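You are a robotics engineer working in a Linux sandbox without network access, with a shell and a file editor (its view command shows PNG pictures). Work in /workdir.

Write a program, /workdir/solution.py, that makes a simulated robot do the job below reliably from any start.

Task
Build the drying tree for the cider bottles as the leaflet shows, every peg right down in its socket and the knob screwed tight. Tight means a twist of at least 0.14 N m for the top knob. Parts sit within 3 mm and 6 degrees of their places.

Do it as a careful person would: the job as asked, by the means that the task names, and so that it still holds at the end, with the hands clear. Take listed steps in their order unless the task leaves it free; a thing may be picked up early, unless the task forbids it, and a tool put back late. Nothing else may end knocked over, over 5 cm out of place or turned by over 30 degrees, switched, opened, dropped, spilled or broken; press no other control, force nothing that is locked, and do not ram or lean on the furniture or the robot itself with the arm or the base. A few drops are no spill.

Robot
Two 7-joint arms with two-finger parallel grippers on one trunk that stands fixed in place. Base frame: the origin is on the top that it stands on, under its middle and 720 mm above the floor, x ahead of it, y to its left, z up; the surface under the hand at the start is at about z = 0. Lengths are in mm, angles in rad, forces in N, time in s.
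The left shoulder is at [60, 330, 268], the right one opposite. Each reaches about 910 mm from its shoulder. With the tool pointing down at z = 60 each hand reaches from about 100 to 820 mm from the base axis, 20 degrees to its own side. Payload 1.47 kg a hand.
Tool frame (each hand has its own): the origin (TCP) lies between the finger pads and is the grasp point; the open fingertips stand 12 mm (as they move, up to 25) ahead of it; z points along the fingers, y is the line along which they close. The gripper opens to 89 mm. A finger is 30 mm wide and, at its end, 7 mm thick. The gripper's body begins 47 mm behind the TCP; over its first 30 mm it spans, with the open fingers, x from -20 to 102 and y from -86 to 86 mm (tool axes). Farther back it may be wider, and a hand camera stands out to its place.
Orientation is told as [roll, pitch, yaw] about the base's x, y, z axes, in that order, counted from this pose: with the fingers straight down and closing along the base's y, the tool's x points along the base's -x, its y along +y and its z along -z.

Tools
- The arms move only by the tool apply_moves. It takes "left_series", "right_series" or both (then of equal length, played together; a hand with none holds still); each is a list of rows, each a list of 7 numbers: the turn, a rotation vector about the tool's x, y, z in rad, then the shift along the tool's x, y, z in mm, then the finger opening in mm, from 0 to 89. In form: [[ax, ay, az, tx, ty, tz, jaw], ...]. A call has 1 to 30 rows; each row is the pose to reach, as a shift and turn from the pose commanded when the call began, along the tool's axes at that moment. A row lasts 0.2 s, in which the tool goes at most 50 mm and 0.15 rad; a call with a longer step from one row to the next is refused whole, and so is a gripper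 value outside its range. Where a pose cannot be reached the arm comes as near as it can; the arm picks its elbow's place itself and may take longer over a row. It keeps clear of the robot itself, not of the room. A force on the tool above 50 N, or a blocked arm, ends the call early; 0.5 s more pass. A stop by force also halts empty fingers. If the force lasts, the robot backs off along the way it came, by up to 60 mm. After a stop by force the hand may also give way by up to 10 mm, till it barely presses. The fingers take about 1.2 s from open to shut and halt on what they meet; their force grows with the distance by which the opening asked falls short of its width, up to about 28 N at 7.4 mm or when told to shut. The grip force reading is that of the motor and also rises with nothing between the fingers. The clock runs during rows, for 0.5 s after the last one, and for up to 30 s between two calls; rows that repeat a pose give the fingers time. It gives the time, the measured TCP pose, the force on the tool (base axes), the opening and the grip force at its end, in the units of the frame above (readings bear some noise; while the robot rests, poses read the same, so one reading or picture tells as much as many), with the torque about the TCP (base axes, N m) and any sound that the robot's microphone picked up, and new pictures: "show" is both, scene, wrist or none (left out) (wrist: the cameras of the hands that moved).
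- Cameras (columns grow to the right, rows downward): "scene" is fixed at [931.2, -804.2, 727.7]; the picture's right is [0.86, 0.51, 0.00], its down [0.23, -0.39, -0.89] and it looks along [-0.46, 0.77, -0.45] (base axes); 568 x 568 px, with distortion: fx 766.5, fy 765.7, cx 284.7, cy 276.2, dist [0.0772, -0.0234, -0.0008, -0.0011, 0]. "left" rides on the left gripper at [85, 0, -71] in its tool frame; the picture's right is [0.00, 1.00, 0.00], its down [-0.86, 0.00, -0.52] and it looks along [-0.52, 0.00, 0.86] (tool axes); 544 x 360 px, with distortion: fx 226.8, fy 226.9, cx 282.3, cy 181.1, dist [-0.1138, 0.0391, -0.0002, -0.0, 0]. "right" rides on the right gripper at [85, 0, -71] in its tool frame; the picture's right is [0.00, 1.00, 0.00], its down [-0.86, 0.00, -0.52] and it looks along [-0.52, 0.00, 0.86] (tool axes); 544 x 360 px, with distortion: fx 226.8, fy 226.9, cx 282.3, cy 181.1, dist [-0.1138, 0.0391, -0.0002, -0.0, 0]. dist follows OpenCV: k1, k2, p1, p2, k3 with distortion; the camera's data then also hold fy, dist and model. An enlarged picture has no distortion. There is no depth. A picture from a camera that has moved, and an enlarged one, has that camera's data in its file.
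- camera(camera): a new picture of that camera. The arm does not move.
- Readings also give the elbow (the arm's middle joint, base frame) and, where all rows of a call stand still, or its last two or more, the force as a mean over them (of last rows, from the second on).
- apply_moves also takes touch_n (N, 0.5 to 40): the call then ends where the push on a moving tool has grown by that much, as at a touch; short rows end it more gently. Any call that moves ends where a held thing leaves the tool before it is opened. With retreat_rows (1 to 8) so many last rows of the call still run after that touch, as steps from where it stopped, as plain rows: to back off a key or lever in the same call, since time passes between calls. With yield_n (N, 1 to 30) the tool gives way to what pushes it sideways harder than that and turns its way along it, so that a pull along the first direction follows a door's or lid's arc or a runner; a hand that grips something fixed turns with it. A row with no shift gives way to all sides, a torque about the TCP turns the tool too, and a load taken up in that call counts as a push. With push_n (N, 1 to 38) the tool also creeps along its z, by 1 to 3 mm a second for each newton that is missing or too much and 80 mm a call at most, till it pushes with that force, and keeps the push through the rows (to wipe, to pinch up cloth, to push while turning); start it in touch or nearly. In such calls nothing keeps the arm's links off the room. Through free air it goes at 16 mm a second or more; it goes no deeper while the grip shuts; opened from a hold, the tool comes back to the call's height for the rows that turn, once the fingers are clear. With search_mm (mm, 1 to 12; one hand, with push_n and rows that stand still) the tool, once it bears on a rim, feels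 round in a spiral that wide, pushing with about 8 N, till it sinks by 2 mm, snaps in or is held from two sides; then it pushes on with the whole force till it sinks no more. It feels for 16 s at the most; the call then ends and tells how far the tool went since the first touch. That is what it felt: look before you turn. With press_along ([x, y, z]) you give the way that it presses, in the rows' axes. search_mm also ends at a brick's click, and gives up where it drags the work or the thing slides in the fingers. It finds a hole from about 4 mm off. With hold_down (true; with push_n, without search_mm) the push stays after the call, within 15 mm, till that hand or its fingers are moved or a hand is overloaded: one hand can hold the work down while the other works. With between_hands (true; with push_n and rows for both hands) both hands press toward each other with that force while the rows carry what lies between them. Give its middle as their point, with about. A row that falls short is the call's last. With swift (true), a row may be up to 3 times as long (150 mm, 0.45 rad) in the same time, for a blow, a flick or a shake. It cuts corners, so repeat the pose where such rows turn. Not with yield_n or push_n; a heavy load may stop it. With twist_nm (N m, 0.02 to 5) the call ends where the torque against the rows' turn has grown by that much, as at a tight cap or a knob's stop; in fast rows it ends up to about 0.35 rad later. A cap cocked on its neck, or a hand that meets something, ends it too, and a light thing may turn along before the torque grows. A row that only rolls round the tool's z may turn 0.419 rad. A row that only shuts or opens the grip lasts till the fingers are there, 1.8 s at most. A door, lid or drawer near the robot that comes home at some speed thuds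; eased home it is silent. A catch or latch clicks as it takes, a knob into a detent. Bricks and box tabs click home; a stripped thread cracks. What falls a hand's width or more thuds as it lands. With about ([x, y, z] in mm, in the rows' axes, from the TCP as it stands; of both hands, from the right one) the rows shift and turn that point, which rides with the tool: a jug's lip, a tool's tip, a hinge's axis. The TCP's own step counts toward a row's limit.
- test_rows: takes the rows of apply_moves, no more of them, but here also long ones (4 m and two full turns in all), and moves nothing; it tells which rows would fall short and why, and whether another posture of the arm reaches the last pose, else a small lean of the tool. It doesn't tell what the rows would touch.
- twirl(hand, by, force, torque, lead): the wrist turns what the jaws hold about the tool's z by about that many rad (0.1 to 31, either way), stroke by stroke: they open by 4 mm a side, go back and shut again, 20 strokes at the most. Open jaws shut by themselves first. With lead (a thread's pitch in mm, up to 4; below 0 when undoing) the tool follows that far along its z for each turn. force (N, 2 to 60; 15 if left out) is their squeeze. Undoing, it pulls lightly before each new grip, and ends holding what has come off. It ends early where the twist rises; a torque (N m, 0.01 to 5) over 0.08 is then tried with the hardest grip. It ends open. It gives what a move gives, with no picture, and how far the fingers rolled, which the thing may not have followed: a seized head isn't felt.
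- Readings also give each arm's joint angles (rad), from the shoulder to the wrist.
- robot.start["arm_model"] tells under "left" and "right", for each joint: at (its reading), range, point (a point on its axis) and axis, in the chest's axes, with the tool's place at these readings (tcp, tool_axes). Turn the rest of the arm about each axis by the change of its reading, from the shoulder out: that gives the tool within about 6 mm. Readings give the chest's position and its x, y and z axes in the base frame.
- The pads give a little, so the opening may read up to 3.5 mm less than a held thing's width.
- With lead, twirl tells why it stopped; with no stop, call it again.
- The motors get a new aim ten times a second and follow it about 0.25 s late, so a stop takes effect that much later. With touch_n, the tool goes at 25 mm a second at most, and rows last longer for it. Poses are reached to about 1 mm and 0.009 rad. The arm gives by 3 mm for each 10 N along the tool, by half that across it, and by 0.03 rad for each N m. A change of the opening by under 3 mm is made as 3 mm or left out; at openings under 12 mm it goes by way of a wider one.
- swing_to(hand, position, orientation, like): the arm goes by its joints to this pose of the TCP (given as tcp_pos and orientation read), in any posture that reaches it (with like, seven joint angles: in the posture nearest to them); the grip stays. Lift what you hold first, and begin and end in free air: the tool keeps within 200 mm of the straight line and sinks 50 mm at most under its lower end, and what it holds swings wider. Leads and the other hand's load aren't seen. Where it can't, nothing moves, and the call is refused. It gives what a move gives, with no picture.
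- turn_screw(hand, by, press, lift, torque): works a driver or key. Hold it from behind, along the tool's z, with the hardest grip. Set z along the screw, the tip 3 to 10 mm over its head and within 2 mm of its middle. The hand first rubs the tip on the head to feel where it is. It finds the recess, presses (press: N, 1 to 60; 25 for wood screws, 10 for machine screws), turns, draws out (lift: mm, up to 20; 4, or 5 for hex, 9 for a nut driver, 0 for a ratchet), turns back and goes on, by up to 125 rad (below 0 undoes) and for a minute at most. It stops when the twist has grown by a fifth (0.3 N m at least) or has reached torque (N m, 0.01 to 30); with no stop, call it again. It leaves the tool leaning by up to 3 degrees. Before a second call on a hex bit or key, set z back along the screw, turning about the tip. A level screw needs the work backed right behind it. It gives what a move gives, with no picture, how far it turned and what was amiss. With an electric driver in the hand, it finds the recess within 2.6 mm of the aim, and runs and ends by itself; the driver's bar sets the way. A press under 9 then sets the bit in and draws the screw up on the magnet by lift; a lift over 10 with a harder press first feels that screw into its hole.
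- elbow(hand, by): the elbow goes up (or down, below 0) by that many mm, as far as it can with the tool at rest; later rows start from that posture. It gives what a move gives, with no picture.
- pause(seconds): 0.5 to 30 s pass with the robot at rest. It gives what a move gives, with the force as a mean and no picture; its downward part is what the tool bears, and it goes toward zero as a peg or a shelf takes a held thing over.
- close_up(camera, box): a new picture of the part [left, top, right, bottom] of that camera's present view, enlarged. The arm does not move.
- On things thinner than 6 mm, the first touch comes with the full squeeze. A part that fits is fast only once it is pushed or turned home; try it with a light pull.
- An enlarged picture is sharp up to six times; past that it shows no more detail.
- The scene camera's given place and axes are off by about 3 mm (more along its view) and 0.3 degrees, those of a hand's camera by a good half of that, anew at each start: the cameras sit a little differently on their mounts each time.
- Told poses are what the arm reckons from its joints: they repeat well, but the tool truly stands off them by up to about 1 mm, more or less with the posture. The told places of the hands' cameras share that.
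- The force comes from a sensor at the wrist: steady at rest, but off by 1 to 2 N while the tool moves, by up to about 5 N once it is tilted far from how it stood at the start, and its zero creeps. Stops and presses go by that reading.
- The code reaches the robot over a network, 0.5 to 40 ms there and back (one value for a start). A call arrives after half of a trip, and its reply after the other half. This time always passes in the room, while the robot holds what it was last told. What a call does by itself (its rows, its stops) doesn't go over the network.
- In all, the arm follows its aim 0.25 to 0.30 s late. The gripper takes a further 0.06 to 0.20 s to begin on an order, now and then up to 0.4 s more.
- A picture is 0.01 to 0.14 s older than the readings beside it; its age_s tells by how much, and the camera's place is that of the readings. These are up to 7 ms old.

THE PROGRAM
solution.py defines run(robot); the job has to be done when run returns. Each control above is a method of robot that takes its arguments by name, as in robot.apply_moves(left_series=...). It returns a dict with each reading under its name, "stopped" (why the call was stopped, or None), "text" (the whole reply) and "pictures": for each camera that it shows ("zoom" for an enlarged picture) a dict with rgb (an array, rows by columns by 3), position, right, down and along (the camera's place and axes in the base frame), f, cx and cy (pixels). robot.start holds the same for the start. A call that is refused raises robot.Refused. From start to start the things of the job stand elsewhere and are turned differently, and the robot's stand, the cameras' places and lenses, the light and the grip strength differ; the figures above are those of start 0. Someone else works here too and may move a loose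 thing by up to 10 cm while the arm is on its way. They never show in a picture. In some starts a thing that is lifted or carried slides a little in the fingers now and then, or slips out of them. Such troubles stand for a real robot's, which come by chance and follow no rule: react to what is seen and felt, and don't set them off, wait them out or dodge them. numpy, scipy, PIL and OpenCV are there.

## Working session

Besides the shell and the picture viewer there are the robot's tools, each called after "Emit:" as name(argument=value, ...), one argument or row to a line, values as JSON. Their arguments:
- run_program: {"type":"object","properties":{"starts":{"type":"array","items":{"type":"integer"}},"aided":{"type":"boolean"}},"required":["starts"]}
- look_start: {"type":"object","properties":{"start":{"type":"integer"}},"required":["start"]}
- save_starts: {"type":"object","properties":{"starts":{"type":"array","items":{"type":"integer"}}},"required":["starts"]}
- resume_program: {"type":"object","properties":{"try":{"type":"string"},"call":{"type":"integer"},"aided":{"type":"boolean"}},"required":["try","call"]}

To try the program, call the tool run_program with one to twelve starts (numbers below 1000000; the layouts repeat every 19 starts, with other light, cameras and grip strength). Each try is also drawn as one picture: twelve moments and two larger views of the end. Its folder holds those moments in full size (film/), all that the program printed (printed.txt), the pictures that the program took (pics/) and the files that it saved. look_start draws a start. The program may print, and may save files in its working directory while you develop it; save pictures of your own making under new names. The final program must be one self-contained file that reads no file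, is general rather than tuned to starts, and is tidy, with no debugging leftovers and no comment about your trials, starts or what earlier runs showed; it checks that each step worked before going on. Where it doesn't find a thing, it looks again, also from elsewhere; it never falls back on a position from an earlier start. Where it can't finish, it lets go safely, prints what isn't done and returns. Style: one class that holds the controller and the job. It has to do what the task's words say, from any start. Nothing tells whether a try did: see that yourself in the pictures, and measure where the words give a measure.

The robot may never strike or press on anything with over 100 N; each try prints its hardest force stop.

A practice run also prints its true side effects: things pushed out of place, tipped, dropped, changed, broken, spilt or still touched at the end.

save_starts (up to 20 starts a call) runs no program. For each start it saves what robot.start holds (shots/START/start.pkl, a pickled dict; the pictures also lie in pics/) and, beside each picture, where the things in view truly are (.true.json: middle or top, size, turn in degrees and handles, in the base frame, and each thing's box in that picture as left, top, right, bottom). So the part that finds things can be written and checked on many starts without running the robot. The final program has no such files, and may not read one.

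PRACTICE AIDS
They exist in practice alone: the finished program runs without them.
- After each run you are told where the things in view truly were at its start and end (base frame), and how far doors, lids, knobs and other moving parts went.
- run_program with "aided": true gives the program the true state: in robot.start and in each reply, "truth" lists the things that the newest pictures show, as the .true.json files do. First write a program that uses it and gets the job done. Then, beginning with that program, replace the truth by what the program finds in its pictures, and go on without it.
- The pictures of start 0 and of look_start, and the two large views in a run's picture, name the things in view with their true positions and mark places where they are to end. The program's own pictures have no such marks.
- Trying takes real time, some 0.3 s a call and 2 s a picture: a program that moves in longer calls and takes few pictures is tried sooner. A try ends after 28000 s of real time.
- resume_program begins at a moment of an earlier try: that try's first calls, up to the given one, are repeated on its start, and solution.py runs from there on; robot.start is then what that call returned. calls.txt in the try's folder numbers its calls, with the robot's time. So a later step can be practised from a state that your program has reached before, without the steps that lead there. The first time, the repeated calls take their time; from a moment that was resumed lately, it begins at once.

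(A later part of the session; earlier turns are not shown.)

Emit:
run_program(
  starts=[1006,1007,1008,1009,1010,1011],
)

```text
start 1006: the program ran to its end; ended at 794 s after 395 calls; force stops 0; side effects: none; picture: runs/049_start1006/film.png
truly, at the start (base frame, mm): drip dish middle [428.0, 28.0, 35.0], turned -11.0 degrees; red tier middle [273.0, -261.0, 68.0], turned 43.0 degrees; green tier middle [654.0, 158.0, 63.0], turned -124.0 degrees; bottle peg middle [106.0, -169.0, 66.0], turned 37.0 degrees; bottle peg middle [147.0, -138.0, 66.0], turned 37.0 degrees; bottle peg middle [189.0, -107.0, 66.0], turned 37.0 degrees; bottle peg middle [75.0, -128.0, 66.0], turned 37.0 degrees; bottle peg middle [116.0, -97.0, 66.0], turned 37.0 degrees; bottle peg middle [158.0, -65.0, 66.0], turned 37.0 degrees; bottle peg middle [471.0, 326.0, 66.0], turned 40.0 degrees; bottle peg middle [510.0, 360.0, 66.0], turned 40.0 degrees; bottle peg middle [550.0, 393.0, 66.0], turned 40.0 degrees; bottle peg middle [437.0, 366.0, 66.0], turned 40.0 degrees; bottle peg middle [477.0, 399.0, 66.0], turned 40.0 degrees; bottle peg middle [516.0, 433.0, 66.0], turned 40.0 degrees; top knob middle [673.0, 349.0, 18.0], turned 73.0 degrees
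truly, at the end (base frame, mm): drip dish middle [428.0, 28.0, 35.0], turned -11.0 degrees; red tier middle [428.0, 28.0, 118.0], turned 49.0 degrees; green tier middle [427.0, 27.0, 228.0], turned -162.0 degrees; bottle peg middle [449.0, -33.0, 121.0], turned 144.0 degrees; bottle peg middle [385.0, -21.0, 121.0], turned 84.0 degrees; bottle peg middle [414.0, -37.0, 235.0], turned 0.0 degrees; bottle peg middle [470.0, 77.0, 121.0], turned 116.0 degrees; bottle peg middle [407.0, 89.0, 121.0], turned 144.0 degrees; bottle peg middle [476.0, -17.0, 235.0], turned -48.0 degrees; bottle peg middle [366.0, 7.0, 236.0], turned -48.0 degrees; bottle peg middle [489.0, 48.0, 236.0], turned 83.0 degrees; bottle peg middle [491.0, 16.0, 121.0], turned -46.0 degrees; bottle peg middle [365.0, 40.0, 121.0], turned -77.0 degrees; bottle peg middle [441.0, 91.0, 236.0], turned 15.0 degrees; bottle peg middle [379.0, 71.0, 235.0], turned -7.0 degrees; top knob middle [427.0, 27.0, 298.0], turned 169.0 degrees
Setback: the red is not where it was
The tree is built.

start 1007: the program ran to its end; ended at 796 s after 407 calls; force stops 0; side effects: none; picture: runs/049_start1007/film.png
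truly, at the start (base frame, mm): drip dish middle [292.0, 221.0, 35.0], turned 170.0 degrees; red tier middle [390.0, -150.0, 68.0], turned 82.0 degrees; green tier middle [291.0, 670.0, 63.0], turned -170.0 degrees; bottle peg middle [239.0, -95.0, 66.0], turned 77.0 degrees; bottle peg middle [251.0, -44.0, 66.0], turned 77.0 degrees; bottle peg middle [263.0, 6.0, 66.0], turned 77.0 degrees; bottle peg middle [188.0, -83.0, 66.0], turned 77.0 degrees; bottle peg middle [200.0, -33.0, 66.0], turned 77.0 degrees; bottle peg middle [212.0, 18.0, 66.0], turned 77.0 degrees; bottle peg middle [313.0, 406.0, 66.0], turned 87.0 degrees; bottle peg middle [316.0, 458.0, 66.0], turned 87.0 degrees; bottle peg middle [318.0, 509.0, 66.0], turned 87.0 degrees; bottle peg middle [261.0, 408.0, 66.0], turned 87.0 degrees; bottle peg middle [264.0, 460.0, 66.0], turned 87.0 degrees; bottle peg middle [266.0, 512.0, 66.0], turned 87.0 degrees; top knob middle [439.0, 601.0, 18.0], turned 54.0 degrees
truly, at the end (base frame, mm): drip dish middle [292.0, 221.0, 35.0], turned 170.0 degrees; red tier middle [292.0, 221.0, 118.0], turned 110.0 degrees; green tier middle [292.0, 221.0, 228.0], turned 80.0 degrees; bottle peg middle [314.0, 160.0, 121.0], turned 111.0 degrees; bottle peg middle [342.0, 178.0, 235.0], turned 68.0 degrees; bottle peg middle [303.0, 286.0, 235.0], turned 153.0 degrees; bottle peg middle [334.0, 270.0, 121.0], turned 139.0 degrees; bottle peg middle [279.0, 157.0, 235.0], turned 73.0 degrees; bottle peg middle [229.0, 200.0, 235.0], turned 78.0 degrees; bottle peg middle [228.0, 232.0, 121.0], turned 137.0 degrees; bottle peg middle [250.0, 171.0, 121.0], turned -15.0 degrees; bottle peg middle [353.0, 243.0, 236.0], turned 54.0 degrees; bottle peg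 middle [243.0, 263.0, 236.0], turned 74.0 degrees; bottle peg middle [355.0, 209.0, 121.0], turned 54.0 degrees; bottle peg middle [270.0, 281.0, 121.0], turned 75.0 degrees; top knob middle [292.0, 221.0, 298.0], turned 50.0 degrees
The tree is built.

start 1008: the program ran to its end; ended at 842 s after 423 calls; force stops 0; side effects: none; picture: runs/049_start1008/film.png
truly, at the start (base frame, mm): drip dish middle [344.0, 94.0, 35.0], turned -132.0 degrees; red tier middle [270.0, -194.0, 68.0], turned -68.0 degrees; green tier middle [581.0, 35.0, 63.0], turned -130.0 degrees; bottle peg middle [91.0, -146.0, 66.0], turned 32.0 degrees; bottle peg middle [135.0, -118.0, 66.0], turned 32.0 degrees; bottle peg middle [179.0, -90.0, 66.0], turned 32.0 degrees; bottle peg middle [63.0, -102.0, 66.0], turned 32.0 degrees; bottle peg middle [107.0, -74.0, 66.0], turned 32.0 degrees; bottle peg middle [151.0, -46.0, 66.0], turned 32.0 degrees; bottle peg middle [510.0, 213.0, 66.0], turned 68.0 degrees; bottle peg middle [529.0, 261.0, 66.0], turned 68.0 degrees; bottle peg middle [549.0, 309.0, 66.0], turned 68.0 degrees; bottle peg middle [462.0, 232.0, 66.0], turned 68.0 degrees; bottle peg middle [481.0, 280.0, 66.0], turned 68.0 degrees; bottle peg middle [501.0, 328.0, 66.0], turned 68.0 degrees; top knob middle [778.0, 249.0, 18.0], turned 18.0 degrees
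truly, at the end (base frame, mm): drip dish middle [344.0, 94.0, 35.0], turned -132.0 degrees; red tier middle [344.0, 94.0, 118.0], turned -14.0 degrees; green tier middle [344.0, 95.0, 228.0], turned -163.0 degrees; bottle peg middle [407.0, 79.0, 121.0], turned 76.0 degrees; bottle peg middle [389.0, 141.0, 121.0], turned 111.0 degrees; bottle peg middle [281.0, 110.0, 121.0], turned 76.0 degrees; bottle peg middle [300.0, 47.0, 121.0], turned 47.0 degrees; bottle peg middle [392.0, 49.0, 235.0], turned 41.0 degrees; bottle peg middle [296.0, 140.0, 235.0], turned 23.0 degrees; bottle peg middle [407.0, 113.0, 236.0], turned 82.0 degrees; bottle peg middle [362.0, 32.0, 121.0], turned 17.0 degrees; bottle peg middle [329.0, 31.0, 235.0], turned -14.0 degrees; bottle peg middle [326.0, 156.0, 121.0], turned 107.0 degrees; bottle peg middle [282.0, 76.0, 236.0], turned -20.0 degrees; bottle peg middle [360.0, 158.0, 236.0], turned 77.0 degrees; top knob middle [344.0, 95.0, 298.0], turned -43.0 degrees
The tree is built.

start 1009: the program ran to its end; ended at 797 s after 404 calls; force stops 0; side effects: none; picture: runs/049_start1009/film.png
truly, at the start (base frame, mm): drip dish middle [342.0, 107.0, 35.0], turned -144.0 degrees; red tier middle [294.0, -175.0, 68.0], turned -69.0 degrees; green tier middle [653.0, 153.0, 63.0], turned 165.0 degrees; bottle peg middle [150.0, -130.0, 66.0], turned 54.0 degrees; bottle peg middle [180.0, -88.0, 66.0], turned 54.0 degrees; bottle peg middle [211.0, -46.0, 66.0], turned 54.0 degrees; bottle peg middle [108.0, -99.0, 66.0], turned 54.0 degrees; bottle peg middle [138.0, -57.0, 66.0], turned 54.0 degrees; bottle peg middle [169.0, -15.0, 66.0], turned 54.0 degrees; bottle peg middle [523.0,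 243.0, 66.0], turned 25.0 degrees; bottle peg middle [570.0, 266.0, 66.0], turned 25.0 degrees; bottle peg middle [617.0, 288.0, 66.0], turned 25.0 degrees; bottle peg middle [501.0, 290.0, 66.0], turned 25.0 degrees; bottle peg middle [548.0, 313.0, 66.0], turned 25.0 degrees; bottle peg middle [595.0, 335.0, 66.0], turned 25.0 degrees; top knob middle [696.0, 367.0, 18.0], turned 76.0 degrees
truly, at the end (base frame, mm): drip dish middle [342.0, 107.0, 35.0], turned -144.0 degrees; red tier middle [341.0, 107.0, 118.0], turned -24.0 degrees; green tier middle [341.0, 107.0, 228.0], turned 126.0 degrees; bottle peg middle [289.0, 69.0, 121.0], turned 34.0 degrees; bottle peg middle [368.0, 167.0, 235.0], turned 132.0 degrees; bottle peg middle [379.0, 53.0, 235.0], turned 30.0 degrees; bottle peg middle [315.0, 46.0, 235.0], turned 44.0 degrees; bottle peg middle [349.0, 43.0, 121.0], turned 61.0 degrees; bottle peg middle [282.0, 133.0, 121.0], turned 65.0 degrees; bottle peg middle [394.0, 145.0, 121.0], turned 37.0 degrees; bottle peg middle [335.0, 171.0, 121.0], turned 7.0 degrees; bottle peg middle [303.0, 160.0, 236.0], turned 35.0 degrees; bottle peg middle [406.0, 114.0, 236.0], turned 5.0 degrees; bottle peg middle [277.0, 100.0, 236.0], turned -60.0 degrees; bottle peg middle [400.0, 81.0, 121.0], turned 11.0 degrees; top knob middle [341.0, 107.0, 298.0], turned -173.0 degrees
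The tree is built.

start 1010: the program ran to its end; ended at 839 s after 422 calls; force stops 0; side effects: none; picture: runs/049_start1010/film.png
truly, at the start (base frame, mm): drip dish middle [428.0, 40.0, 35.0], turned 134.0 degrees; red tier middle [188.0, -134.0, 68.0], turned 1.0 degrees; green tier middle [638.0, 126.0, 63.0], turned -71.0 degrees; bottle peg middle [127.0, 4.0, 66.0], turned 43.0 degrees; bottle peg middle [166.0, 40.0, 66.0], turned 43.0 degrees; bottle peg middle [204.0, 75.0, 66.0], turned 43.0 degrees; bottle peg middle [92.0, 43.0, 66.0], turned 43.0 degrees; bottle peg middle [130.0, 78.0, 66.0], turned 43.0 degrees; bottle peg middle [169.0, 113.0, 66.0], turned 43.0 degrees; bottle peg middle [552.0, 291.0, 66.0], turned 12.0 degrees; bottle peg middle [603.0, 302.0, 66.0], turned 12.0 degrees; bottle peg middle [654.0, 313.0, 66.0], turned 12.0 degrees; bottle peg middle [541.0, 342.0, 66.0], turned 12.0 degrees; bottle peg middle [592.0, 353.0, 66.0], turned 12.0 degrees; bottle peg middle [643.0, 364.0, 66.0], turned 12.0 degrees; top knob middle [760.0, 229.0, 18.0], turned 32.0 degrees
truly, at the end (base frame, mm): drip dish middle [428.0, 40.0, 35.0], turned 134.0 degrees; red tier middle [428.0, 40.0, 118.0], turned 73.0 degrees; green tier middle [428.0, 40.0, 228.0], turned -76.0 degrees; bottle peg middle [491.0, 54.0, 121.0], turned 48.0 degrees; bottle peg middle [384.0, 87.0, 121.0], turned 44.0 degrees; bottle peg middle [365.0, 58.0, 235.0], turned 46.0 degrees; bottle peg middle [472.0, -7.0, 121.0], turned 42.0 degrees; bottle peg middle [443.0, -24.0, 235.0], turned -13.0 degrees; bottle peg middle [491.0, 21.0, 235.0], turned 41.0 degrees; bottle peg middle [475.0, 84.0, 236.0], turned 9.0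 degrees; bottle peg middle [365.0, 25.0, 121.0], turned -77.0 degrees; bottle peg middle [412.0, 103.0, 236.0], turned 14.0 degrees; bottle peg middle [448.0, 101.0, 121.0], turned 37.0 degrees; bottle peg middle [381.0, -4.0, 236.0], turned -61.0 degrees; bottle peg middle [409.0, -22.0, 121.0], turned -18.0 degrees; top knob middle [428.0, 40.0, 298.0], turned 74.0 degrees
The tree is built.

start 1011: the program ran to its end; ended at 828 s after 418 calls; force stops 0; side effects: none; picture: runs/049_start1011/film.png
truly, at the start (base frame, mm): drip dish middle [411.0, 157.0, 35.0], turned -50.0 degrees; red tier middle [284.0, -91.0, 68.0], turned 155.0 degrees; green tier middle [690.0, 427.0, 63.0], turned -21.0 degrees; bottle peg middle [119.0, 25.0, 66.0], turned 14.0 degrees; bottle peg middle [170.0, 37.0, 66.0], turned 14.0 degrees; bottle peg middle [220.0, 49.0, 66.0], turned 14.0 degrees; bottle peg middle [107.0, 75.0, 66.0], turned 14.0 degrees; bottle peg middle [158.0, 88.0, 66.0], turned 14.0 degrees; bottle peg middle [208.0, 100.0, 66.0], turned 14.0 degrees; bottle peg middle [476.0, 421.0, 66.0], turned 48.0 degrees; bottle peg middle [511.0, 460.0, 66.0], turned 48.0 degrees; bottle peg middle [546.0, 498.0, 66.0], turned 48.0 degrees; bottle peg middle [438.0, 456.0, 66.0], turned 48.0 degrees; bottle peg middle [473.0, 495.0, 66.0], turned 48.0 degrees; bottle peg middle [508.0, 533.0, 66.0], turned 48.0 degrees; top knob middle [663.0, 287.0, 18.0], turned 27.0 degrees
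truly, at the end (base frame, mm): drip dish middle [411.0, 157.0, 35.0], turned -50.0 degrees; red tier middle [411.0, 157.0, 118.0], turned -170.0 degrees; green tier middle [411.0, 157.0, 228.0], turned -79.0 degrees; bottle peg middle [453.0, 108.0, 121.0], turned -34.0 degrees; bottle peg middle [473.0, 135.0, 235.0], turned -20.0 degrees; bottle peg middle [461.0, 200.0, 235.0], turned 77.0 degrees; bottle peg middle [349.0, 179.0, 235.0], turned 41.0 degrees; bottle peg middle [347.0, 146.0, 121.0], turned 47.0 degrees; bottle peg middle [369.0, 206.0, 121.0], turned -14.0 degrees; bottle peg middle [362.0, 115.0, 236.0], turned -63.0 degrees; bottle peg middle [423.0, 93.0, 236.0], turned -29.0 degrees; bottle peg middle [400.0, 220.0, 236.0], turned 36.0 degrees; bottle peg middle [474.0, 169.0, 121.0], turned 45.0 degrees; bottle peg middle [389.0, 96.0, 121.0], turned -45.0 degrees; bottle peg middle [433.0, 218.0, 121.0], turned 36.0 degrees; top knob middle [411.0, 157.0, 298.0], turned 11.0 degrees
The tree is built.
```

Emit:
run_program(
  starts=[1012,1013,1014,1015,1016,1017,1018],
)

```text
start 1012: the program ran to its end; ended at 846 s after 420 calls; force stops 0; side effects: none; picture: runs/050_start1012/film.png
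truly, at the start (base frame, mm): drip dish middle [416.0, 66.0, 35.0], turned -126.0 degrees; red tier middle [329.0, -200.0, 68.0], turned 38.0 degrees; green tier middle [639.0, 185.0, 63.0], turned 175.0 degrees; bottle peg middle [158.0, -134.0, 66.0], turned 57.0 degrees; bottle peg middle [186.0, -90.0, 66.0], turned 57.0 degrees; bottle peg middle [215.0, -47.0, 66.0], turned 57.0 degrees; bottle peg middle [114.0, -105.0, 66.0], turned 57.0 degrees; bottle peg middle [143.0, -62.0, 66.0], turned 57.0 degrees; bottle peg middle [171.0, -18.0, 66.0], turned 57.0 degrees; bottle peg middle [520.0, 319.0, 66.0], turned 26.0 degrees; bottle peg middle [567.0, 341.0, 66.0], turned 26.0 degrees; bottle peg middle [614.0, 364.0, 66.0], turned 26.0 degrees; bottle peg middle [497.0, 365.0, 66.0], turned 26.0 degrees; bottle peg middle [544.0, 388.0, 66.0], turned 26.0 degrees; bottle peg middle [591.0, 411.0, 66.0], turned 26.0 degrees; top knob middle [767.0, 287.0, 18.0], turned -37.0 degrees
truly, at the end (base frame, mm): drip dish middle [416.0, 66.0, 35.0], turned -126.0 degrees; red tier middle [416.0, 66.0, 118.0], turned 53.0 degrees; green tier middle [416.0, 66.0, 228.0], turned 142.0 degrees; bottle peg middle [479.0, 58.0, 121.0], turned 174.0 degrees; bottle peg middle [352.0, 74.0, 121.0], turned 58.0 degrees; bottle peg middle [468.0, 25.0, 235.0], turned 23.0 degrees; bottle peg middle [425.0, 131.0, 235.0], turned 139.0 degrees; bottle peg middle [363.0, 106.0, 235.0], turned 58.0 degrees; bottle peg middle [441.0, 7.0, 121.0], turned -4.0 degrees; bottle peg middle [355.0, 42.0, 236.0], turned -44.0 degrees; bottle peg middle [391.0, 125.0, 121.0], turned -2.0 degrees; bottle peg middle [377.0, 14.0, 121.0], turned -37.0 degrees; bottle peg middle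 [455.0, 117.0, 121.0], turned 19.0 degrees; bottle peg middle [407.0, 2.0, 236.0], turned -33.0 degrees; bottle peg middle [476.0, 90.0, 236.0], turned -67.0 degrees; top knob middle [416.0, 66.0, 298.0], turned 52.0 degrees
The tree is built.

start 1013: the program ran to its end; ended at 820 s after 417 calls; force stops 0; side effects: none; picture: runs/050_start1013/film.png
truly, at the start (base frame, mm): drip dish middle [392.0, 116.0, 35.0], turned 52.0 degrees; red tier middle [260.0, -221.0, 68.0], turned 60.0 degrees; green tier middle [676.0, 153.0, 63.0], turned -140.0 degrees; bottle peg middle [156.0, -88.0, 66.0], turned 27.0 degrees; bottle peg middle [202.0, -64.0, 66.0], turned 27.0 degrees; bottle peg middle [248.0, -40.0, 66.0], turned 27.0 degrees; bottle peg middle [132.0, -42.0, 66.0], turned 27.0 degrees; bottle peg middle [178.0, -18.0, 66.0], turned 27.0 degrees; bottle peg middle [224.0, 6.0, 66.0], turned 27.0 degrees; bottle peg middle [557.0, 295.0, 66.0], turned 26.0 degrees; bottle peg middle [603.0, 318.0, 66.0], turned 26.0 degrees; bottle peg middle [650.0, 341.0, 66.0], turned 26.0 degrees; bottle peg middle [534.0, 342.0, 66.0], turned 26.0 degrees; bottle peg middle [580.0, 365.0, 66.0], turned 26.0 degrees; bottle peg middle [627.0, 388.0, 66.0], turned 26.0 degrees; top knob middle [727.0, 275.0, 18.0], turned 93.0 degrees
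truly, at the end (base frame, mm): drip dish middle [392.0, 116.0, 35.0], turned 52.0 degrees; red tier middle [392.0, 116.0, 118.0], turned 111.0 degrees; green tier middle [392.0, 116.0, 228.0], turned -159.0 degrees; bottle peg middle [414.0, 56.0, 121.0], turned 20.0 degrees; bottle peg middle [330.0, 92.0, 235.0], turned 26.0 degrees; bottle peg middle [328.0, 127.0, 121.0], turned 80.0 degrees; bottle peg middle [401.0, 182.0, 235.0], turned 92.0 degrees; bottle peg middle [340.0, 157.0, 235.0], turned 57.0 degrees; bottle peg middle [443.0, 75.0, 235.0], turned 0.0 degrees; bottle peg middle [382.0, 52.0, 236.0], turned -34.0 degrees; bottle peg middle [351.0, 66.0, 121.0], turned -40.0 degrees; bottle peg middle [369.0, 177.0, 121.0], turned 21.0 degrees; bottle peg middle [433.0, 166.0, 121.0], turned 16.0 degrees; bottle peg middle [456.0, 106.0, 121.0], turned -9.0 degrees; bottle peg middle [452.0, 140.0, 236.0], turned 22.0 degrees; top knob middle [392.0, 116.0, 298.0], turned -159.0 degrees
Setback: the red is not where it was
The tree is built.

start 1014: the program ran to its end; ended at 793 s after 401 calls; force stops 0; side effects: none; picture: runs/050_start1014/film.png
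truly, at the start (base frame, mm): drip dish middle [394.0, 165.0, 35.0], turned 42.0 degrees; red tier middle [364.0, -141.0, 68.0], turned 46.0 degrees; green tier middle [695.0, 181.0, 63.0], turned 146.0 degrees; bottle peg middle [193.0, -82.0, 66.0], turned 25.0 degrees; bottle peg middle [240.0, -60.0, 66.0], turned 25.0 degrees; bottle peg middle [287.0, -38.0, 66.0], turned 25.0 degrees; bottle peg middle [171.0, -35.0, 66.0], turned 25.0 degrees; bottle peg middle [218.0, -13.0, 66.0], turned 25.0 degrees; bottle peg middle [265.0, 9.0, 66.0], turned 25.0 degrees; bottle peg middle [604.0, 307.0, 66.0], turned 54.0 degrees; bottle peg middle [634.0, 349.0, 66.0], turned 54.0 degrees; bottle peg middle [665.0, 391.0, 66.0], turned 54.0 degrees; bottle peg middle [562.0, 338.0, 66.0], turned 54.0 degrees; bottle peg middle [592.0, 380.0, 66.0], turned 54.0 degrees; bottle peg middle [623.0, 422.0, 66.0], turned 54.0 degrees; top knob middle [763.0, 349.0, 18.0], turned 39.0 degrees
truly, at the end (base frame, mm): drip dish middle [394.0, 165.0, 35.0], turned 42.0 degrees; red tier middle [394.0, 165.0, 118.0], turned 41.0 degrees; green tier middle [394.0, 165.0, 228.0], turned 130.0 degrees; bottle peg middle [416.0, 227.0, 235.0], turned 109.0 degrees; bottle peg middle [381.0, 228.0, 121.0], turned 167.0 degrees; bottle peg middle [436.0, 114.0, 235.0], turned 8.0 degrees; bottle peg middle [352.0, 216.0, 235.0], turned 59.0 degrees; bottle peg middle [329.0, 154.0, 235.0], turned 41.0 degrees; bottle peg middle [333.0, 186.0, 121.0], turned 72.0 degrees; bottle peg middle [346.0, 122.0, 121.0], turned -24.0 degrees; bottle peg middle [455.0, 145.0, 121.0], turned 16.0 degrees; bottle peg middle [373.0, 103.0, 235.0], turned -19.0 degrees; bottle peg middle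 [407.0, 102.0, 121.0], turned 11.0 degrees; bottle peg middle [443.0, 208.0, 121.0], turned 78.0 degrees; bottle peg middle [458.0, 177.0, 236.0], turned 46.0 degrees; top knob middle [394.0, 165.0, 298.0], turned 100.0 degrees
The tree is built.

start 1015: the program ran to its end; ended at 813 s after 409 calls; force stops 0; side effects: none; picture: runs/050_start1015/film.png
truly, at the start (base frame, mm): drip dish middle [347.0, 105.0, 35.0], turned -56.0 degrees; red tier middle [305.0, -174.0, 68.0], turned -19.0 degrees; green tier middle [609.0, 175.0, 63.0], turned -43.0 degrees; bottle peg middle [120.0, -142.0, 66.0], turned 29.0 degrees; bottle peg middle [165.0, -117.0, 66.0], turned 29.0 degrees; bottle peg middle [210.0, -92.0, 66.0], turned 29.0 degrees; bottle peg middle [94.0, -97.0, 66.0], turned 29.0 degrees; bottle peg middle [140.0, -71.0, 66.0], turned 29.0 degrees; bottle peg middle [185.0, -46.0, 66.0], turned 29.0 degrees; bottle peg middle [536.0, 273.0, 66.0], turned 77.0 degrees; bottle peg middle [548.0, 323.0, 66.0], turned 77.0 degrees; bottle peg middle [560.0, 374.0, 66.0], turned 77.0 degrees; bottle peg middle [486.0, 285.0, 66.0], turned 77.0 degrees; bottle peg middle [498.0, 335.0, 66.0], turned 77.0 degrees; bottle peg middle [510.0, 386.0, 66.0], turned 77.0 degrees; top knob middle [758.0, 248.0, 18.0], turned 62.0 degrees
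truly, at the end (base frame, mm): drip dish middle [347.0, 105.0, 35.0], turned -56.0 degrees; red tier middle [347.0, 105.0, 118.0], turned 4.0 degrees; green tier middle [347.0, 105.0, 228.0], turned -85.0 degrees; bottle peg middle [283.0, 100.0, 121.0], turned 4.0 degrees; bottle peg middle [401.0, 142.0, 235.0], turned 98.0 degrees; bottle peg middle [406.0, 76.0, 235.0], turned 1.0 degrees; bottle peg middle [352.0, 39.0, 235.0], turned 53.0 degrees; bottle peg middle [311.0, 158.0, 121.0], turned 35.0 degrees; bottle peg middle [287.0, 132.0, 235.0], turned 70.0 degrees; bottle peg middle [294.0, 68.0, 236.0], turned -3.0 degrees; bottle peg middle [383.0, 51.0, 121.0], turned 59.0 degrees; bottle peg middle [411.0, 109.0, 121.0], turned 69.0 degrees; bottle peg middle [319.0, 47.0, 121.0], turned -1.0 degrees; bottle peg middle [376.0, 163.0, 121.0], turned 64.0 degrees; bottle peg middle [342.0, 169.0, 236.0], turned 59.0 degrees; top knob middle [347.0, 105.0, 298.0], turned 95.0 degrees
The tree is built.

start 1016: the program ran to its end; ended at 366 s after 234 calls; force stops 0; side effects: none; picture: runs/050_start1016/film.png
truly, at the start (base frame, mm): drip dish middle [357.0, 84.0, 35.0], turned 61.0 degrees; red tier middle [268.0, -221.0, 68.0], turned 164.0 degrees; green tier middle [645.0, 145.0, 63.0], turned 43.0 degrees; bottle peg middle [140.0, -163.0, 66.0], turned 35.0 degrees; bottle peg middle [183.0, -133.0, 66.0], turned 35.0 degrees; bottle peg middle [225.0, -103.0, 66.0], turned 35.0 degrees; bottle peg middle [110.0, -120.0, 66.0], turned 35.0 degrees; bottle peg middle [153.0, -90.0, 66.0], turned 35.0 degrees; bottle peg middle [195.0, -60.0, 66.0], turned 35.0 degrees; bottle peg middle [569.0, 275.0,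 66.0], turned 36.0 degrees; bottle peg middle [611.0, 305.0, 66.0], turned 36.0 degrees; bottle peg middle [653.0, 336.0, 66.0], turned 36.0 degrees; bottle peg middle [538.0, 317.0, 66.0], turned 36.0 degrees; bottle peg middle [580.0, 347.0, 66.0], turned 36.0 degrees; bottle peg middle [622.0, 378.0, 66.0], turned 36.0 degrees; top knob middle [774.0, 283.0, 18.0], turned 28.0 degrees
truly, at the end (base frame, mm): drip dish middle [357.0, 84.0, 35.0], turned 61.0 degrees; red tier middle [357.0, 84.0, 118.0], turned -178.0 degrees; green tier middle [357.0, 84.0, 228.0], turned 32.0 degrees; bottle peg middle [140.0, -163.0, 66.0], turned 35.0 degrees; bottle peg middle [388.0, 141.0, 121.0], turned 147.0 degrees; bottle peg middle [324.0, 139.0, 121.0], turned 31.0 degrees; bottle peg middle [327.0, 27.0, 121.0], turned 25.0 degrees; bottle peg middle [153.0, -90.0, 66.0], turned 35.0 degrees; bottle peg middle [195.0, -60.0, 66.0], turned 35.0 degrees; bottle peg middle [293.0, 82.0, 121.0], turned -64.0 degrees; bottle peg middle [391.0, 29.0, 121.0], turned -58.0 degrees; bottle peg middle [653.0, 336.0, 66.0], turned 36.0 degrees; bottle peg middle [422.0, 86.0, 121.0], turned 2.0 degrees; bottle peg middle [580.0, 347.0, 66.0], turned 36.0 degrees; bottle peg middle [622.0, 378.0, 66.0], turned 36.0 degrees; top knob middle [862.0, 277.0, 18.0], turned 26.0 degrees
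Setback: the knob is not where it was
Setback: the knob or its place is out of reach
Setback: the knob or its place is out of reach
Setback: the knob or its place is out of reach
Setback: the knob or its place is out of reach
Setback: the knob or its place is out of reach
Setback: the knob or its place is out of reach
Setback: the knob or its place is out of reach
Not done: the knob, the green tier's pegs, centring the tiers, any peg beside a shoulder, parking the hands

start 1017: the program ran to its end; ended at 825 s after 417 calls; force stops 0; side effects: none; picture: runs/050_start1017/film.png
truly, at the start (base frame, mm): drip dish middle [426.0, 75.0, 35.0], turned -129.0 degrees; red tier middle [316.0, -134.0, 68.0], turned 65.0 degrees; green tier middle [696.0, 185.0, 63.0], turned 71.0 degrees; bottle peg middle [142.0, -79.0, 66.0], turned 35.0 degrees; bottle peg middle [185.0, -49.0, 66.0], turned 35.0 degrees; bottle peg middle [228.0, -20.0, 66.0], turned 35.0 degrees; bottle peg middle [113.0, -37.0, 66.0], turned 35.0 degrees; bottle peg middle [155.0, -7.0, 66.0], turned 35.0 degrees; bottle peg middle [198.0, 23.0, 66.0], turned 35.0 degrees; bottle peg middle [602.0, 280.0, 66.0], turned 54.0 degrees; bottle peg middle [632.0, 322.0, 66.0], turned 54.0 degrees; bottle peg middle [663.0, 364.0, 66.0], turned 54.0 degrees; bottle peg middle [560.0, 310.0, 66.0], turned 54.0 degrees; bottle peg middle [590.0, 353.0, 66.0], turned 54.0 degrees; bottle peg middle [621.0, 395.0, 66.0], turned 54.0 degrees; top knob middle [800.0, 264.0, 18.0], turned 17.0 degrees
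truly, at the end (base frame, mm): drip dish middle [426.0, 75.0, 35.0], turned -129.0 degrees; red tier middle [426.0, 76.0, 118.0], turned 109.0 degrees; green tier middle [426.0, 76.0, 228.0], turned 79.0 degrees; bottle peg middle [405.0, 136.0, 121.0], turned 74.0 degrees; bottle peg middle [448.0, 15.0, 121.0], turned -35.0 degrees; bottle peg middle [475.0, 32.0, 235.0], turned -12.0 degrees; bottle peg middle [469.0, 124.0, 121.0], turned 84.0 degrees; bottle peg middle [377.0, 120.0, 235.0], turned 45.0 degrees; bottle peg middle [363.0, 88.0, 121.0], turned 55.0 degrees; bottle peg middle [384.0, 27.0, 121.0], turned -18.0 degrees; bottle peg middle [439.0, 139.0, 236.0], turned 44.0 degrees; bottle peg middle [489.0, 64.0, 121.0], turned 79.0 degrees; bottle peg middle [413.0, 12.0, 236.0], turned -12.0 degrees; bottle peg middle [487.0, 97.0, 236.0], turned 109.0 degrees; bottle peg middle [365.0, 55.0, 236.0], turned -48.0 degrees; top knob middle [426.0, 76.0, 298.0], turned 19.0 degrees
The tree is built.

start 1018: the program ran to its end; ended at 789 s after 404 calls; force stops 0; side effects: none; picture: runs/050_start1018/film.png
truly, at the start (base frame, mm): drip dish middle [394.0, 135.0, 35.0], turned 39.0 degrees; red tier middle [297.0, -168.0, 68.0], turned 93.0 degrees; green tier middle [637.0, 200.0, 63.0], turned -145.0 degrees; bottle peg middle [177.0, -120.0, 66.0], turned 57.0 degrees; bottle peg middle [205.0, -76.0, 66.0], turned 57.0 degrees; bottle peg middle [233.0, -32.0, 66.0], turned 57.0 degrees; bottle peg middle [133.0, -92.0, 66.0], turned 57.0 degrees; bottle peg middle [162.0, -48.0, 66.0], turned 57.0 degrees; bottle peg middle [190.0, -4.0, 66.0], turned 57.0 degrees; bottle peg middle [491.0, 359.0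, 66.0], turned 25.0 degrees; bottle peg middle [538.0, 381.0, 66.0], turned 25.0 degrees; bottle peg middle [585.0, 403.0, 66.0], turned 25.0 degrees; bottle peg middle [468.0, 406.0, 66.0], turned 25.0 degrees; bottle peg middle [516.0, 428.0, 66.0], turned 25.0 degrees; bottle peg middle [563.0, 450.0, 66.0], turned 25.0 degrees; top knob middle [715.0, 343.0, 18.0], turned 41.0 degrees
truly, at the end (base frame, mm): drip dish middle [394.0, 135.0, 35.0], turned 39.0 degrees; red tier middle [394.0, 135.0, 118.0], turned 98.0 degrees; green tier middle [394.0, 136.0, 228.0], turned -173.0 degrees; bottle peg middle [402.0, 71.0, 121.0], turned 61.0 degrees; bottle peg middle [385.0, 199.0, 121.0], turned -115.0 degrees; bottle peg middle [433.0, 83.0, 235.0], turned 30.0 degrees; bottle peg middle [454.0, 111.0, 121.0], turned 122.0 degrees; bottle peg middle [353.0, 188.0, 235.0], turned 100.0 degrees; bottle peg middle [334.0, 160.0, 121.0], turned 68.0 degrees; bottle peg middle [369.0, 76.0, 236.0], turned -24.0 degrees; bottle peg middle [419.0, 196.0, 235.0], turned 3.0 degrees; bottle peg middle [458.0, 144.0, 236.0], turned -29.0 degrees; bottle peg middle [343.0, 96.0, 121.0], turned -79.0 degrees; bottle peg middle [445.0, 175.0, 121.0], turned 3.0 degrees; bottle peg middle [329.0, 129.0, 236.0], turned -31.0 degrees; top knob middle [394.0, 136.0, 298.0], turned 156.0 degrees
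The tree is built.
```

View /workdir/runs/050_start1016/film.png

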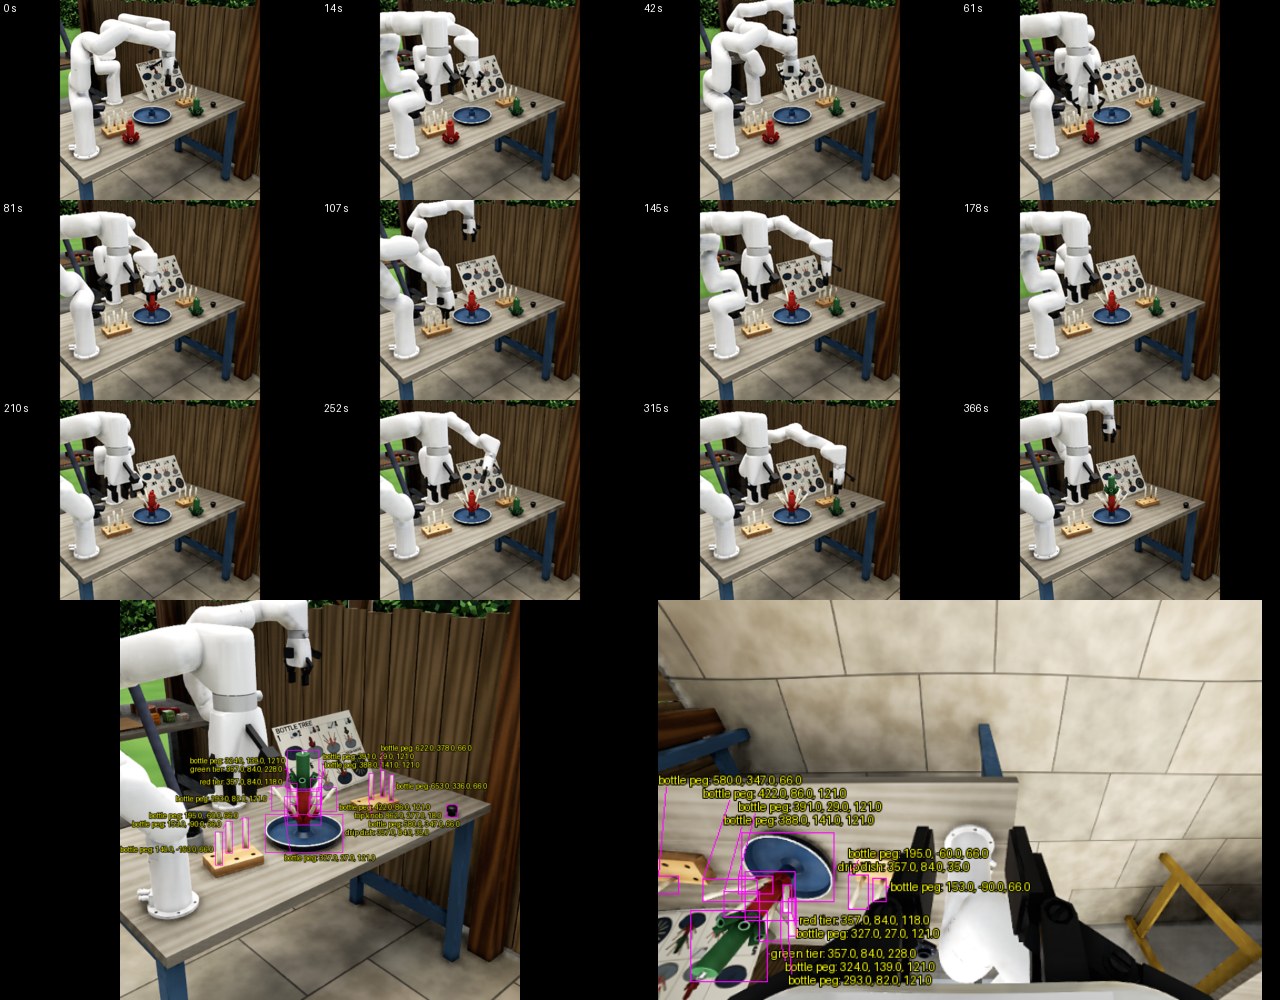

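```bash
cd /workdir && cp solution.py old/solution_050.py && cp -r src old/src_050; cat src/c_kin.py; cat dev/t_plan.py; sed -n '175,240p' runs/050_start1016/calls.txt | tr '\n' ';'
```

```text
    # ------------------------------------------------------------------ arm model

    def read_arm(self, hand):
        """Joint axes and a hull of balls for one arm, in the base frame at its first readings."""
        model = self.robot.start["arm_model"][hand]
        chest = frame(self.state["chest position"], np.array(self.state["chest axes"]).T)
        point, axis = place(chest, model["point"]), unit(np.array(model["axis"]) @ chest[:3, :3].T)
        tool = chest @ frame(model["tcp"], Rotation.from_matrix(np.transpose(model["tool_axes"])).as_matrix())
        shoulder, elbow, wrist, side = point[0], point[3], point[5], np.sign(axis[0, 2])
        bend, plate = wrist + axis[4] * ((elbow - wrist) @ axis[4]), 80 * side * axis  # the joints' side plates
        chains = [(0, shoulder * (1, 1, 0), shoulder, 50, 6),
                  (2, shoulder + plate[1], shoulder + plate[1] + 0.37 * (point[2] - shoulder), 52, 3),
                  (3, (shoulder + point[2]) / 2, point[2], 54, 3),
                  (4, elbow + 0.4 * plate[3], elbow - plate[3], 50, 3),
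                  (4, bend - plate[3], (3 * bend + wrist) / 4 - plate[3], 48, 2),
                  (4, bend, (bend + wrist) / 2, 50, 4),
                  (5, (bend + 2 * wrist) / 3 - 0.7 * plate[5], wrist - 1.1 * plate[5], 42, 3),
                  (5, wrist - 30 * axis[5], wrist + 30 * axis[5], 50, 2)]
        balls = [(link, p, r) for link, a, b, r, n in chains for p in np.linspace(a, b, n)]
        return dict(at=np.array(model["at"]), limits=np.array(model["range"]), point=point, axis=axis,
                    tool=tool, side=side, link=np.array([b[0] for b in balls]),
                    centre=np.array([b[1] for b in balls]), radius=np.array([b[2] for b in balls], float))

    def links(self, hand, joints):
        """For n postures: how each link has moved from the model's posture, n x 8 x 4 x 4."""
        arm = self.arms[hand]
        angles = np.atleast_2d(joints) - arm["at"]
        moved = np.tile(np.eye(4), (len(angles), 8, 1, 1))
        for i in range(7):
            step = np.tile(np.eye(4), (len(angles), 1, 1))
            step[:, :3, :3] = turn(angles[:, i, None] * arm["axis"][i])
            step[:, :3, 3] = arm["point"][i] - step[:, :3, :3] @ arm["point"][i]
            moved[:, i + 1] = moved[:, i] @ step
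        return moved

    def tool_at(self, hand, joints):
        return self.links(hand, joints)[:, 7] @ self.arms[hand]["tool"]

    def solve(self, hand, poses, joints, rounds=25):
        """Postures near the given ones that reach the poses, and which of them do."""
        arm, joints = self.arms[hand], np.array(joints, float)
        for _ in range(rounds):
            moved = self.links(hand, joints)
            tool = moved[:, 7] @ arm["tool"]
            spin = Rotation.from_matrix(poses[:, :3, :3] @ tool[:, :3, :3].transpose(0, 2, 1)).as_rotvec()
            miss = np.hstack([(poses[:, :3, 3] - tool[:, :3, 3]) / 300, spin])
            axis = np.einsum("nkij,kj->nki", moved[:, :7, :3, :3], arm["axis"])
            point = np.einsum("nkij,kj->nki", moved[:, :7, :3, :3], arm["point"]) + moved[:, :7, :3, 3]
            jacobian = np.concatenate([np.cross(axis, tool[:, None, :3, 3] - point) / 300, axis], 2)
            inner = jacobian.transpose(0, 2, 1) @ jacobian + 2e-3 * np.eye(6)
            step = (jacobian @ np.linalg.solve(inner, miss[..., None]))[..., 0]
            joints += step / np.maximum(1, np.abs(step).max(1, keepdims=True) / 0.5)
            joints[:, :6] = np.clip(joints[:, :6], *arm["limits"][:6].T)
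        return joints, np.linalg.norm(miss, axis=1) < 3e-3

    def hull(self, hand, joints, loaded=True):
        """Centres (n x m x 3) and radii of the balls round the arm, the hand, its fingers and its load."""
        arm, jaw, moved = self.arms[hand], self.jaw[hand], self.links(hand, joints)
        load = [capsule for name in self.on(hand) if loaded
                for capsule in placed(self.parts[name][1], shape_of(name)["hull"])]
        if self.on(hand):
            jaw = self.state[hand + "_grip_width"]
        carried = np.array(HAND_BALLS + [ball for side in (-1, 1) for ball in (
            (0, side * (46 + 0.3 * jaw), -35 - 0.3 * jaw, 15), (0, side * (16 + jaw / 2), -22, 18),
            (-8, side * (6 + jaw / 2), 14 - jaw / 8, 12), (8, side * (6 + jaw / 2), 14 - jaw / 8, 12))] + [
            (*p, r + 2) for a, b, r in load for p in np.linspace(a, b, int(np.linalg.norm(b - a) / 22) + 2)], float)
        moved = moved[:, np.r_[arm["link"], np.full(len(carried), 7)]]
        centre = np.vstack([arm["centre"], place(arm["tool"], carried[:, :3])])
        return (np.einsum("nkij,kj->nki", moved[..., :3, :3], centre) + moved[..., :3, 3],
                np.r_[arm["radius"], carried[:, 3]])

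    def balls(self, hand, joints=None):
        """The hull of an arm as capsules."""
        centres, radii = self.hull(hand, self.joints(hand) if joints is None else joints)
        return [(p, p, r) for centre in centres for p, r in zip(centre, radii)]

    def parking(self, hand):
        """Postures of an arm that is parked high on its own side, with its shoulder turned in several ways."""
        arm, swivels = self.arms[hand], np.array([0, -1, 1, -2, 2, 2.6, -2.6])
        bearing = -arm["side"] * np.pi / 4
        pose = upright(arm["point"][0] * (1, 1, 0), bearing) @ frame((340, 0, 420), turn(Z * np.pi) @ DOWN)
        joints = np.tile([0, -0.3, 0, 1.9, 0, 1.6, 0], (len(swivels), 1))
        joints[:, 0], joints[:, 2] = arm["side"] * bearing + swivels, -swivels
        joints, reached = self.solve(hand, np.tile(pose, (len(swivels), 1, 1)), joints)
        centre, radius = self.hull(hand, joints, False)
        room = (gap_to_capsules(centre, MAST + self.leaflet) - radius)[:, COLUMN:].min(1)
        return joints[reached & (room >= min(20, room.max()))]

    def clearance(self, hand, joints, working=None, alone=False):
        """Least room round the arm in each posture.

        The part it is working on doesn't count, and the fingers then need less room. Alone, the other
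        arm is taken to be parked in the way that suits best.
        """
        centre, radius = self.hull(hand, joints, not working)
        other = HANDS[hand == "left"]

        def room_from(capsules, first):
            return (gap_to_capsules(centre[:, first:], capsules) - radius[first:]).min(1)

        arms = [self.balls(other, park)[:FOREARM] for park in self.parks[other]] if alone else [self.balls(other)]
        apart = np.max([room_from(arm, COLUMN) for arm in arms], 0) - SELF_MARGIN
        folded = np.linalg.norm(centre[:, HAND:, None] - centre[:, None, :ELBOW], axis=3) - radius[:ELBOW]
        folded = (folded.min(2) - radius[HAND:]).min(1) - SELF_MARGIN
        above = self.room_over_table(centre) - radius
        room = gap_to_capsules(centre, self.capsules("hull", [working, *self.on(hand)])) - radius
        upper = np.minimum(2.5 * (room[:, COLUMN:ELBOW].min(1) - 5), 3 * (above[:, UPPER_ARM:ELBOW].min(1) + 10))
        room = np.minimum(room, above)
        if working:
            room[:, HAND + len(HAND_BALLS):] *= 3
        return np.min([apart, folded, upper, room[:, ELBOW:].min(1), room_from(MAST + self.leaflet, COLUMN)], 0)

    def room_over_table(self, points):
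        """Room above the table. Away from the parts, where the leaflet may lean, it counts as filled."""
        height, aside = points[..., 2], gap_to_capsules(points * (1, 1, 0), self.clear_ground())
        return np.minimum(height, np.maximum(height - 280, 0.5 * height - 0.87 * aside + 25))

    def strain(self, hand, joints):
        """Cost of postures: near a limit, with a straight wrist or elbow, or with the elbow swung out."""
        arm = self.arms[hand]
        spare = np.minimum(joints - arm["limits"][:, 0], arm["limits"][:, 1] - joints)
        cost = (np.maximum(0, 0.6 - spare) ** 2).sum(1) * 12 + NO_WAY * (spare.min(1) < 0.1)
        cost += 12 * np.maximum(0, 0.6 - joints[:, 5]) ** 2 + 12 * np.maximum(0, 0.8 - joints[:, 3]) ** 2
        return cost + 0.4 * joints[:, 2] ** 2 + 0.3 * joints[:, 4] ** 2 + 0.05 * joints[:, 6] ** 2

    def postures(self, hand, courses, working=None, alone=False):
        """For each course (a few poses passed in turn): its best postures and their cost."""
        arm, courses = self.arms[hand], np.array(courses)
        swivels = (-0.9, -0.4, 0, 0.4, 0.9)
        poses = np.repeat(courses, len(swivels), 0)
        wrist = poses[:, 0, :3, 3] - 240 * poses[:, 0, :3, 2] - arm["point"][0]
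        bearing, swivel = np.arctan2(wrist[:, 1], wrist[:, 0]), np.tile(swivels, len(courses))
        joints = np.tile([0, 0, 0, 1.7, 0, 1.3, 0], (len(poses), 1))
        joints[:, 0], joints[:, 2] = arm["side"] * (bearing + swivel), -arm["side"] * swivel
        joints[:, 6] = wrap(arm["side"] * (bearing - np.arctan2(poses[:, 0, 1, 0], poses[:, 0, 0, 0])))
        cost, passed = np.zeros(len(poses)), []
        for i in range(poses.shape[1]):
            joints, reached = self.solve(hand, poses[:, i], joints, 10 if i else 20)
            if i == 0:
                joints[:, 6] = wrap(joints[:, 6])
            room = self.clearance(hand, joints, working if i else None, alone)
            cramped = (np.maximum(0, 45 - room) / 20) ** 2 + (np.clip(18 - room, 0, 18) / 4) ** 2
            cost = np.maximum(cost, self.strain(hand, joints) + cramped + NO_WAY * (~reached | (room < 4)))
            passed.append(joints)
        for pose in self.shunned:
            cost += 30 * (np.linalg.norm((poses[:, 0] - pose) * (1, 1, 1, 0.005), axis=(1, 2)) < 0.25)
        best = np.arange(len(courses)) * len(swivels) + cost.reshape(-1, len(swivels)).argmin(1)
        return np.stack(passed, 1)[best], cost[best]
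exec(open('dev/lib.py').read())
class S(BottleTree):
    notes=None; sh=99
    def setq(s,h,q):
        T=s.tool_at(h,q)[0]; s.state[h+'_joint angles']=q; s.state[h+'_tcp_pos']=T[:3,3]; s.state[h+'_orientation']=Rotation.from_matrix(T[:3,:3]@DOWN).as_euler('xyz')
    def call(s,c,**a):
        s.n+=1
        if c=='swing_to':
            h=a['hand']; C,r=s.hull(h,np.linspace(s.joints(h),a['like'],12)); s.near=min(getattr(s,'near',99),(gap_to_capsules(C,s.leaflet)-r)[:,6:].min())
            G=gap_to_capsules(C,s.capsules('hull',s.on(h)))-r; s.sh=min(s.sh,G[:,6:ELBOW].min())
        if c=='apply_moves':
            for h in HANDS:
                C,r=s.hull(h,s.joints(h)); s.sh=min(s.sh,(gap_to_capsules(C,s.capsules('hull',s.on(h)))-r)[:,6:ELBOW].min())
        if c=='swing_to': s.setq(a['hand'],np.array(a['like'])); s.sw+=1
        if c=='apply_moves':
            h='left' if 'left_series' in a else 'right'; P=s.pose(h); q=s.joints(h)[None]
            r=np.array(a[h+'_series'][-1]); q,ok=s.solve(h,(P@frame(r[3:6],turn(r[:3])))[None],q,15); s.setq(h,q[0])
            s.state[h+'_grip_width']=r[6] if r[6] else s.w; s.state[h+'_grasp_force']=25
        return dict(s.state,stopped=None,text='torque asked')
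    def screened(s,v,n): return v
    def zoom(s,*a,**k): return dict(axes=np.eye(3))
    def measure(s,*a,**k): return True
    measure_load=measure_lean=measure
    def sits(s,h,p): return True
    def find_leaflet(s): p=pickle.load(open(f'/workdir/tmp/leaf{s.layout}.pkl','rb')); s.leaflet=placed(upright((*p[:2,3],0),yaw_of(p)),SHAPES['leaflet']['hull']); s.parks={h:s.parking(h) for h in HANDS}
    def calibrate(s,hand):
        for pose in s.round_dish(hand): s.move(hand,pose)
        s.calibrated.add(hand)
    def fetch(s,n,h,t): s.w=GRIPS[kind_of(n)][1]; s.notes.append(f'{h[0].upper()}{n.replace("peg ","")}'+(f'/{t}' if t else '')); BottleTree.fetch(s,n,h,t)
    def push_down(s,h,seat,grip,push):
        s.move(h,seat@grip)
        if push==28 and abs(grip_tilt(grip))>0.1: s.notes.append('p%.1f'%grip_tilt(grip))
        return 1.2 if push==16 else 0
    def travel(s,h,courses,joints,cost):
        try: i=BottleTree.travel(s,h,courses,joints,cost)
        except RuntimeError:
            k=cost.argmin(); o=HANDS[h=='left']; print('travel',s.notes,h,np.sort(cost)[:3],joints[k,0],courses[k][0][:3,3],s.clearance(h,np.vstack([s.joints(h),joints[k]])),s.joints(o),s.postures(h,courses,(s.on(h)+[None])[0],alone=True)[1].min()); raise
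        if cost[i]>10: s.notes.append(f'[{cost[i]:.0f}]')
        return i
    def reach_for(s,h,n,c):
        if n=='dish': s.w=42; s.notes.append(h[0].upper()+'dish')
        BottleTree.reach_for(s,h,n,c)
    def centre_tiers(s): s.notes.append('C'); BottleTree.centre_tiers(s)
    def lose(s,n,why='lost'): raise RuntimeError(n+' '+why)
    def twist_of(s,t): return 0.05
for i in map(str,sys.argv[1:]):
    tag=i; i,dyaw,dx,dy=(list(map(int,i.split(',')))+[0,0,0])[:4]
    j=mk(i,S); j.layout=i; j.near=99; j.notes=[]; j.n=j.sw=0; P=true_poses(truth_of(i))
    if len(P)<6: P=true_poses(pickle.load(open(f'tmp/truth{i}.pkl','rb')))
    P['dish']=shifted(rolled(P['dish'],np.radians(dyaw)),(dx,dy,0))
    for n,p in P.items(): j.note(n,p); j.ground[n]=p
    j.missing=[]; t0=time.time()
    j.build()
    print(tag,'%.0fs'%(time.time()-t0),j.n,j.sw,'leaf %.0f sh %.0f'%(j.near,j.sh),' '.join(j.notes),flush=True)
175 292.2 s apply_moves;176 293.8 s apply_moves;177 295.2 s apply_moves;178 296.7 s apply_moves;179 299.1 s swing_to;180 300.9 s apply_moves;181 300.9 s close_up;182 302.2 s apply_moves;183 307.9 s apply_moves;184 309.2 s apply_moves;185 310.6 s apply_moves;186 310.6 s close_up;187 313.4 s apply_moves;188 315.0 s swing_to;189 315.9 s apply_moves;190 315.9 s close_up;191 317.4 s apply_moves;192 317.4 s close_up;193 318.5 s apply_moves;194 321.1 s apply_moves;195 323.6 s apply_moves;196 324.9 s apply_moves;197 326.0 s swing_to;198 327.9 s swing_to;199 328.8 s apply_moves;200 328.8 s close_up;201 330.7 s apply_moves;202 335.0 s apply_moves;203 336.8 s apply_moves;204 338.1 s apply_moves;205 338.1 s close_up;206 340.8 s apply_moves;207 343.7 s swing_to;208 344.6 s apply_moves;209 344.6 s close_up;210 345.9 s apply_moves;211 345.9 s close_up;212 348.1 s apply_moves;213 348.1 s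 camera;214 348.2 s close_up;215 350.2 s apply_moves;216 350.2 s camera;217 350.3 s close_up;218 352.4 s apply_moves;219 352.4 s camera;220 352.4 s close_up;221 354.5 s apply_moves;222 354.5 s camera;223 354.5 s close_up;224 356.6 s apply_moves;225 356.6 s camera;226 356.6 s close_up;227 358.7 s apply_moves;228 358.7 s camera;229 358.7 s close_up;230 360.8 s apply_moves;231 360.8 s camera;232 360.9 s close_up;233 362.9 s apply_moves;234 365.8 s swing_to;
```

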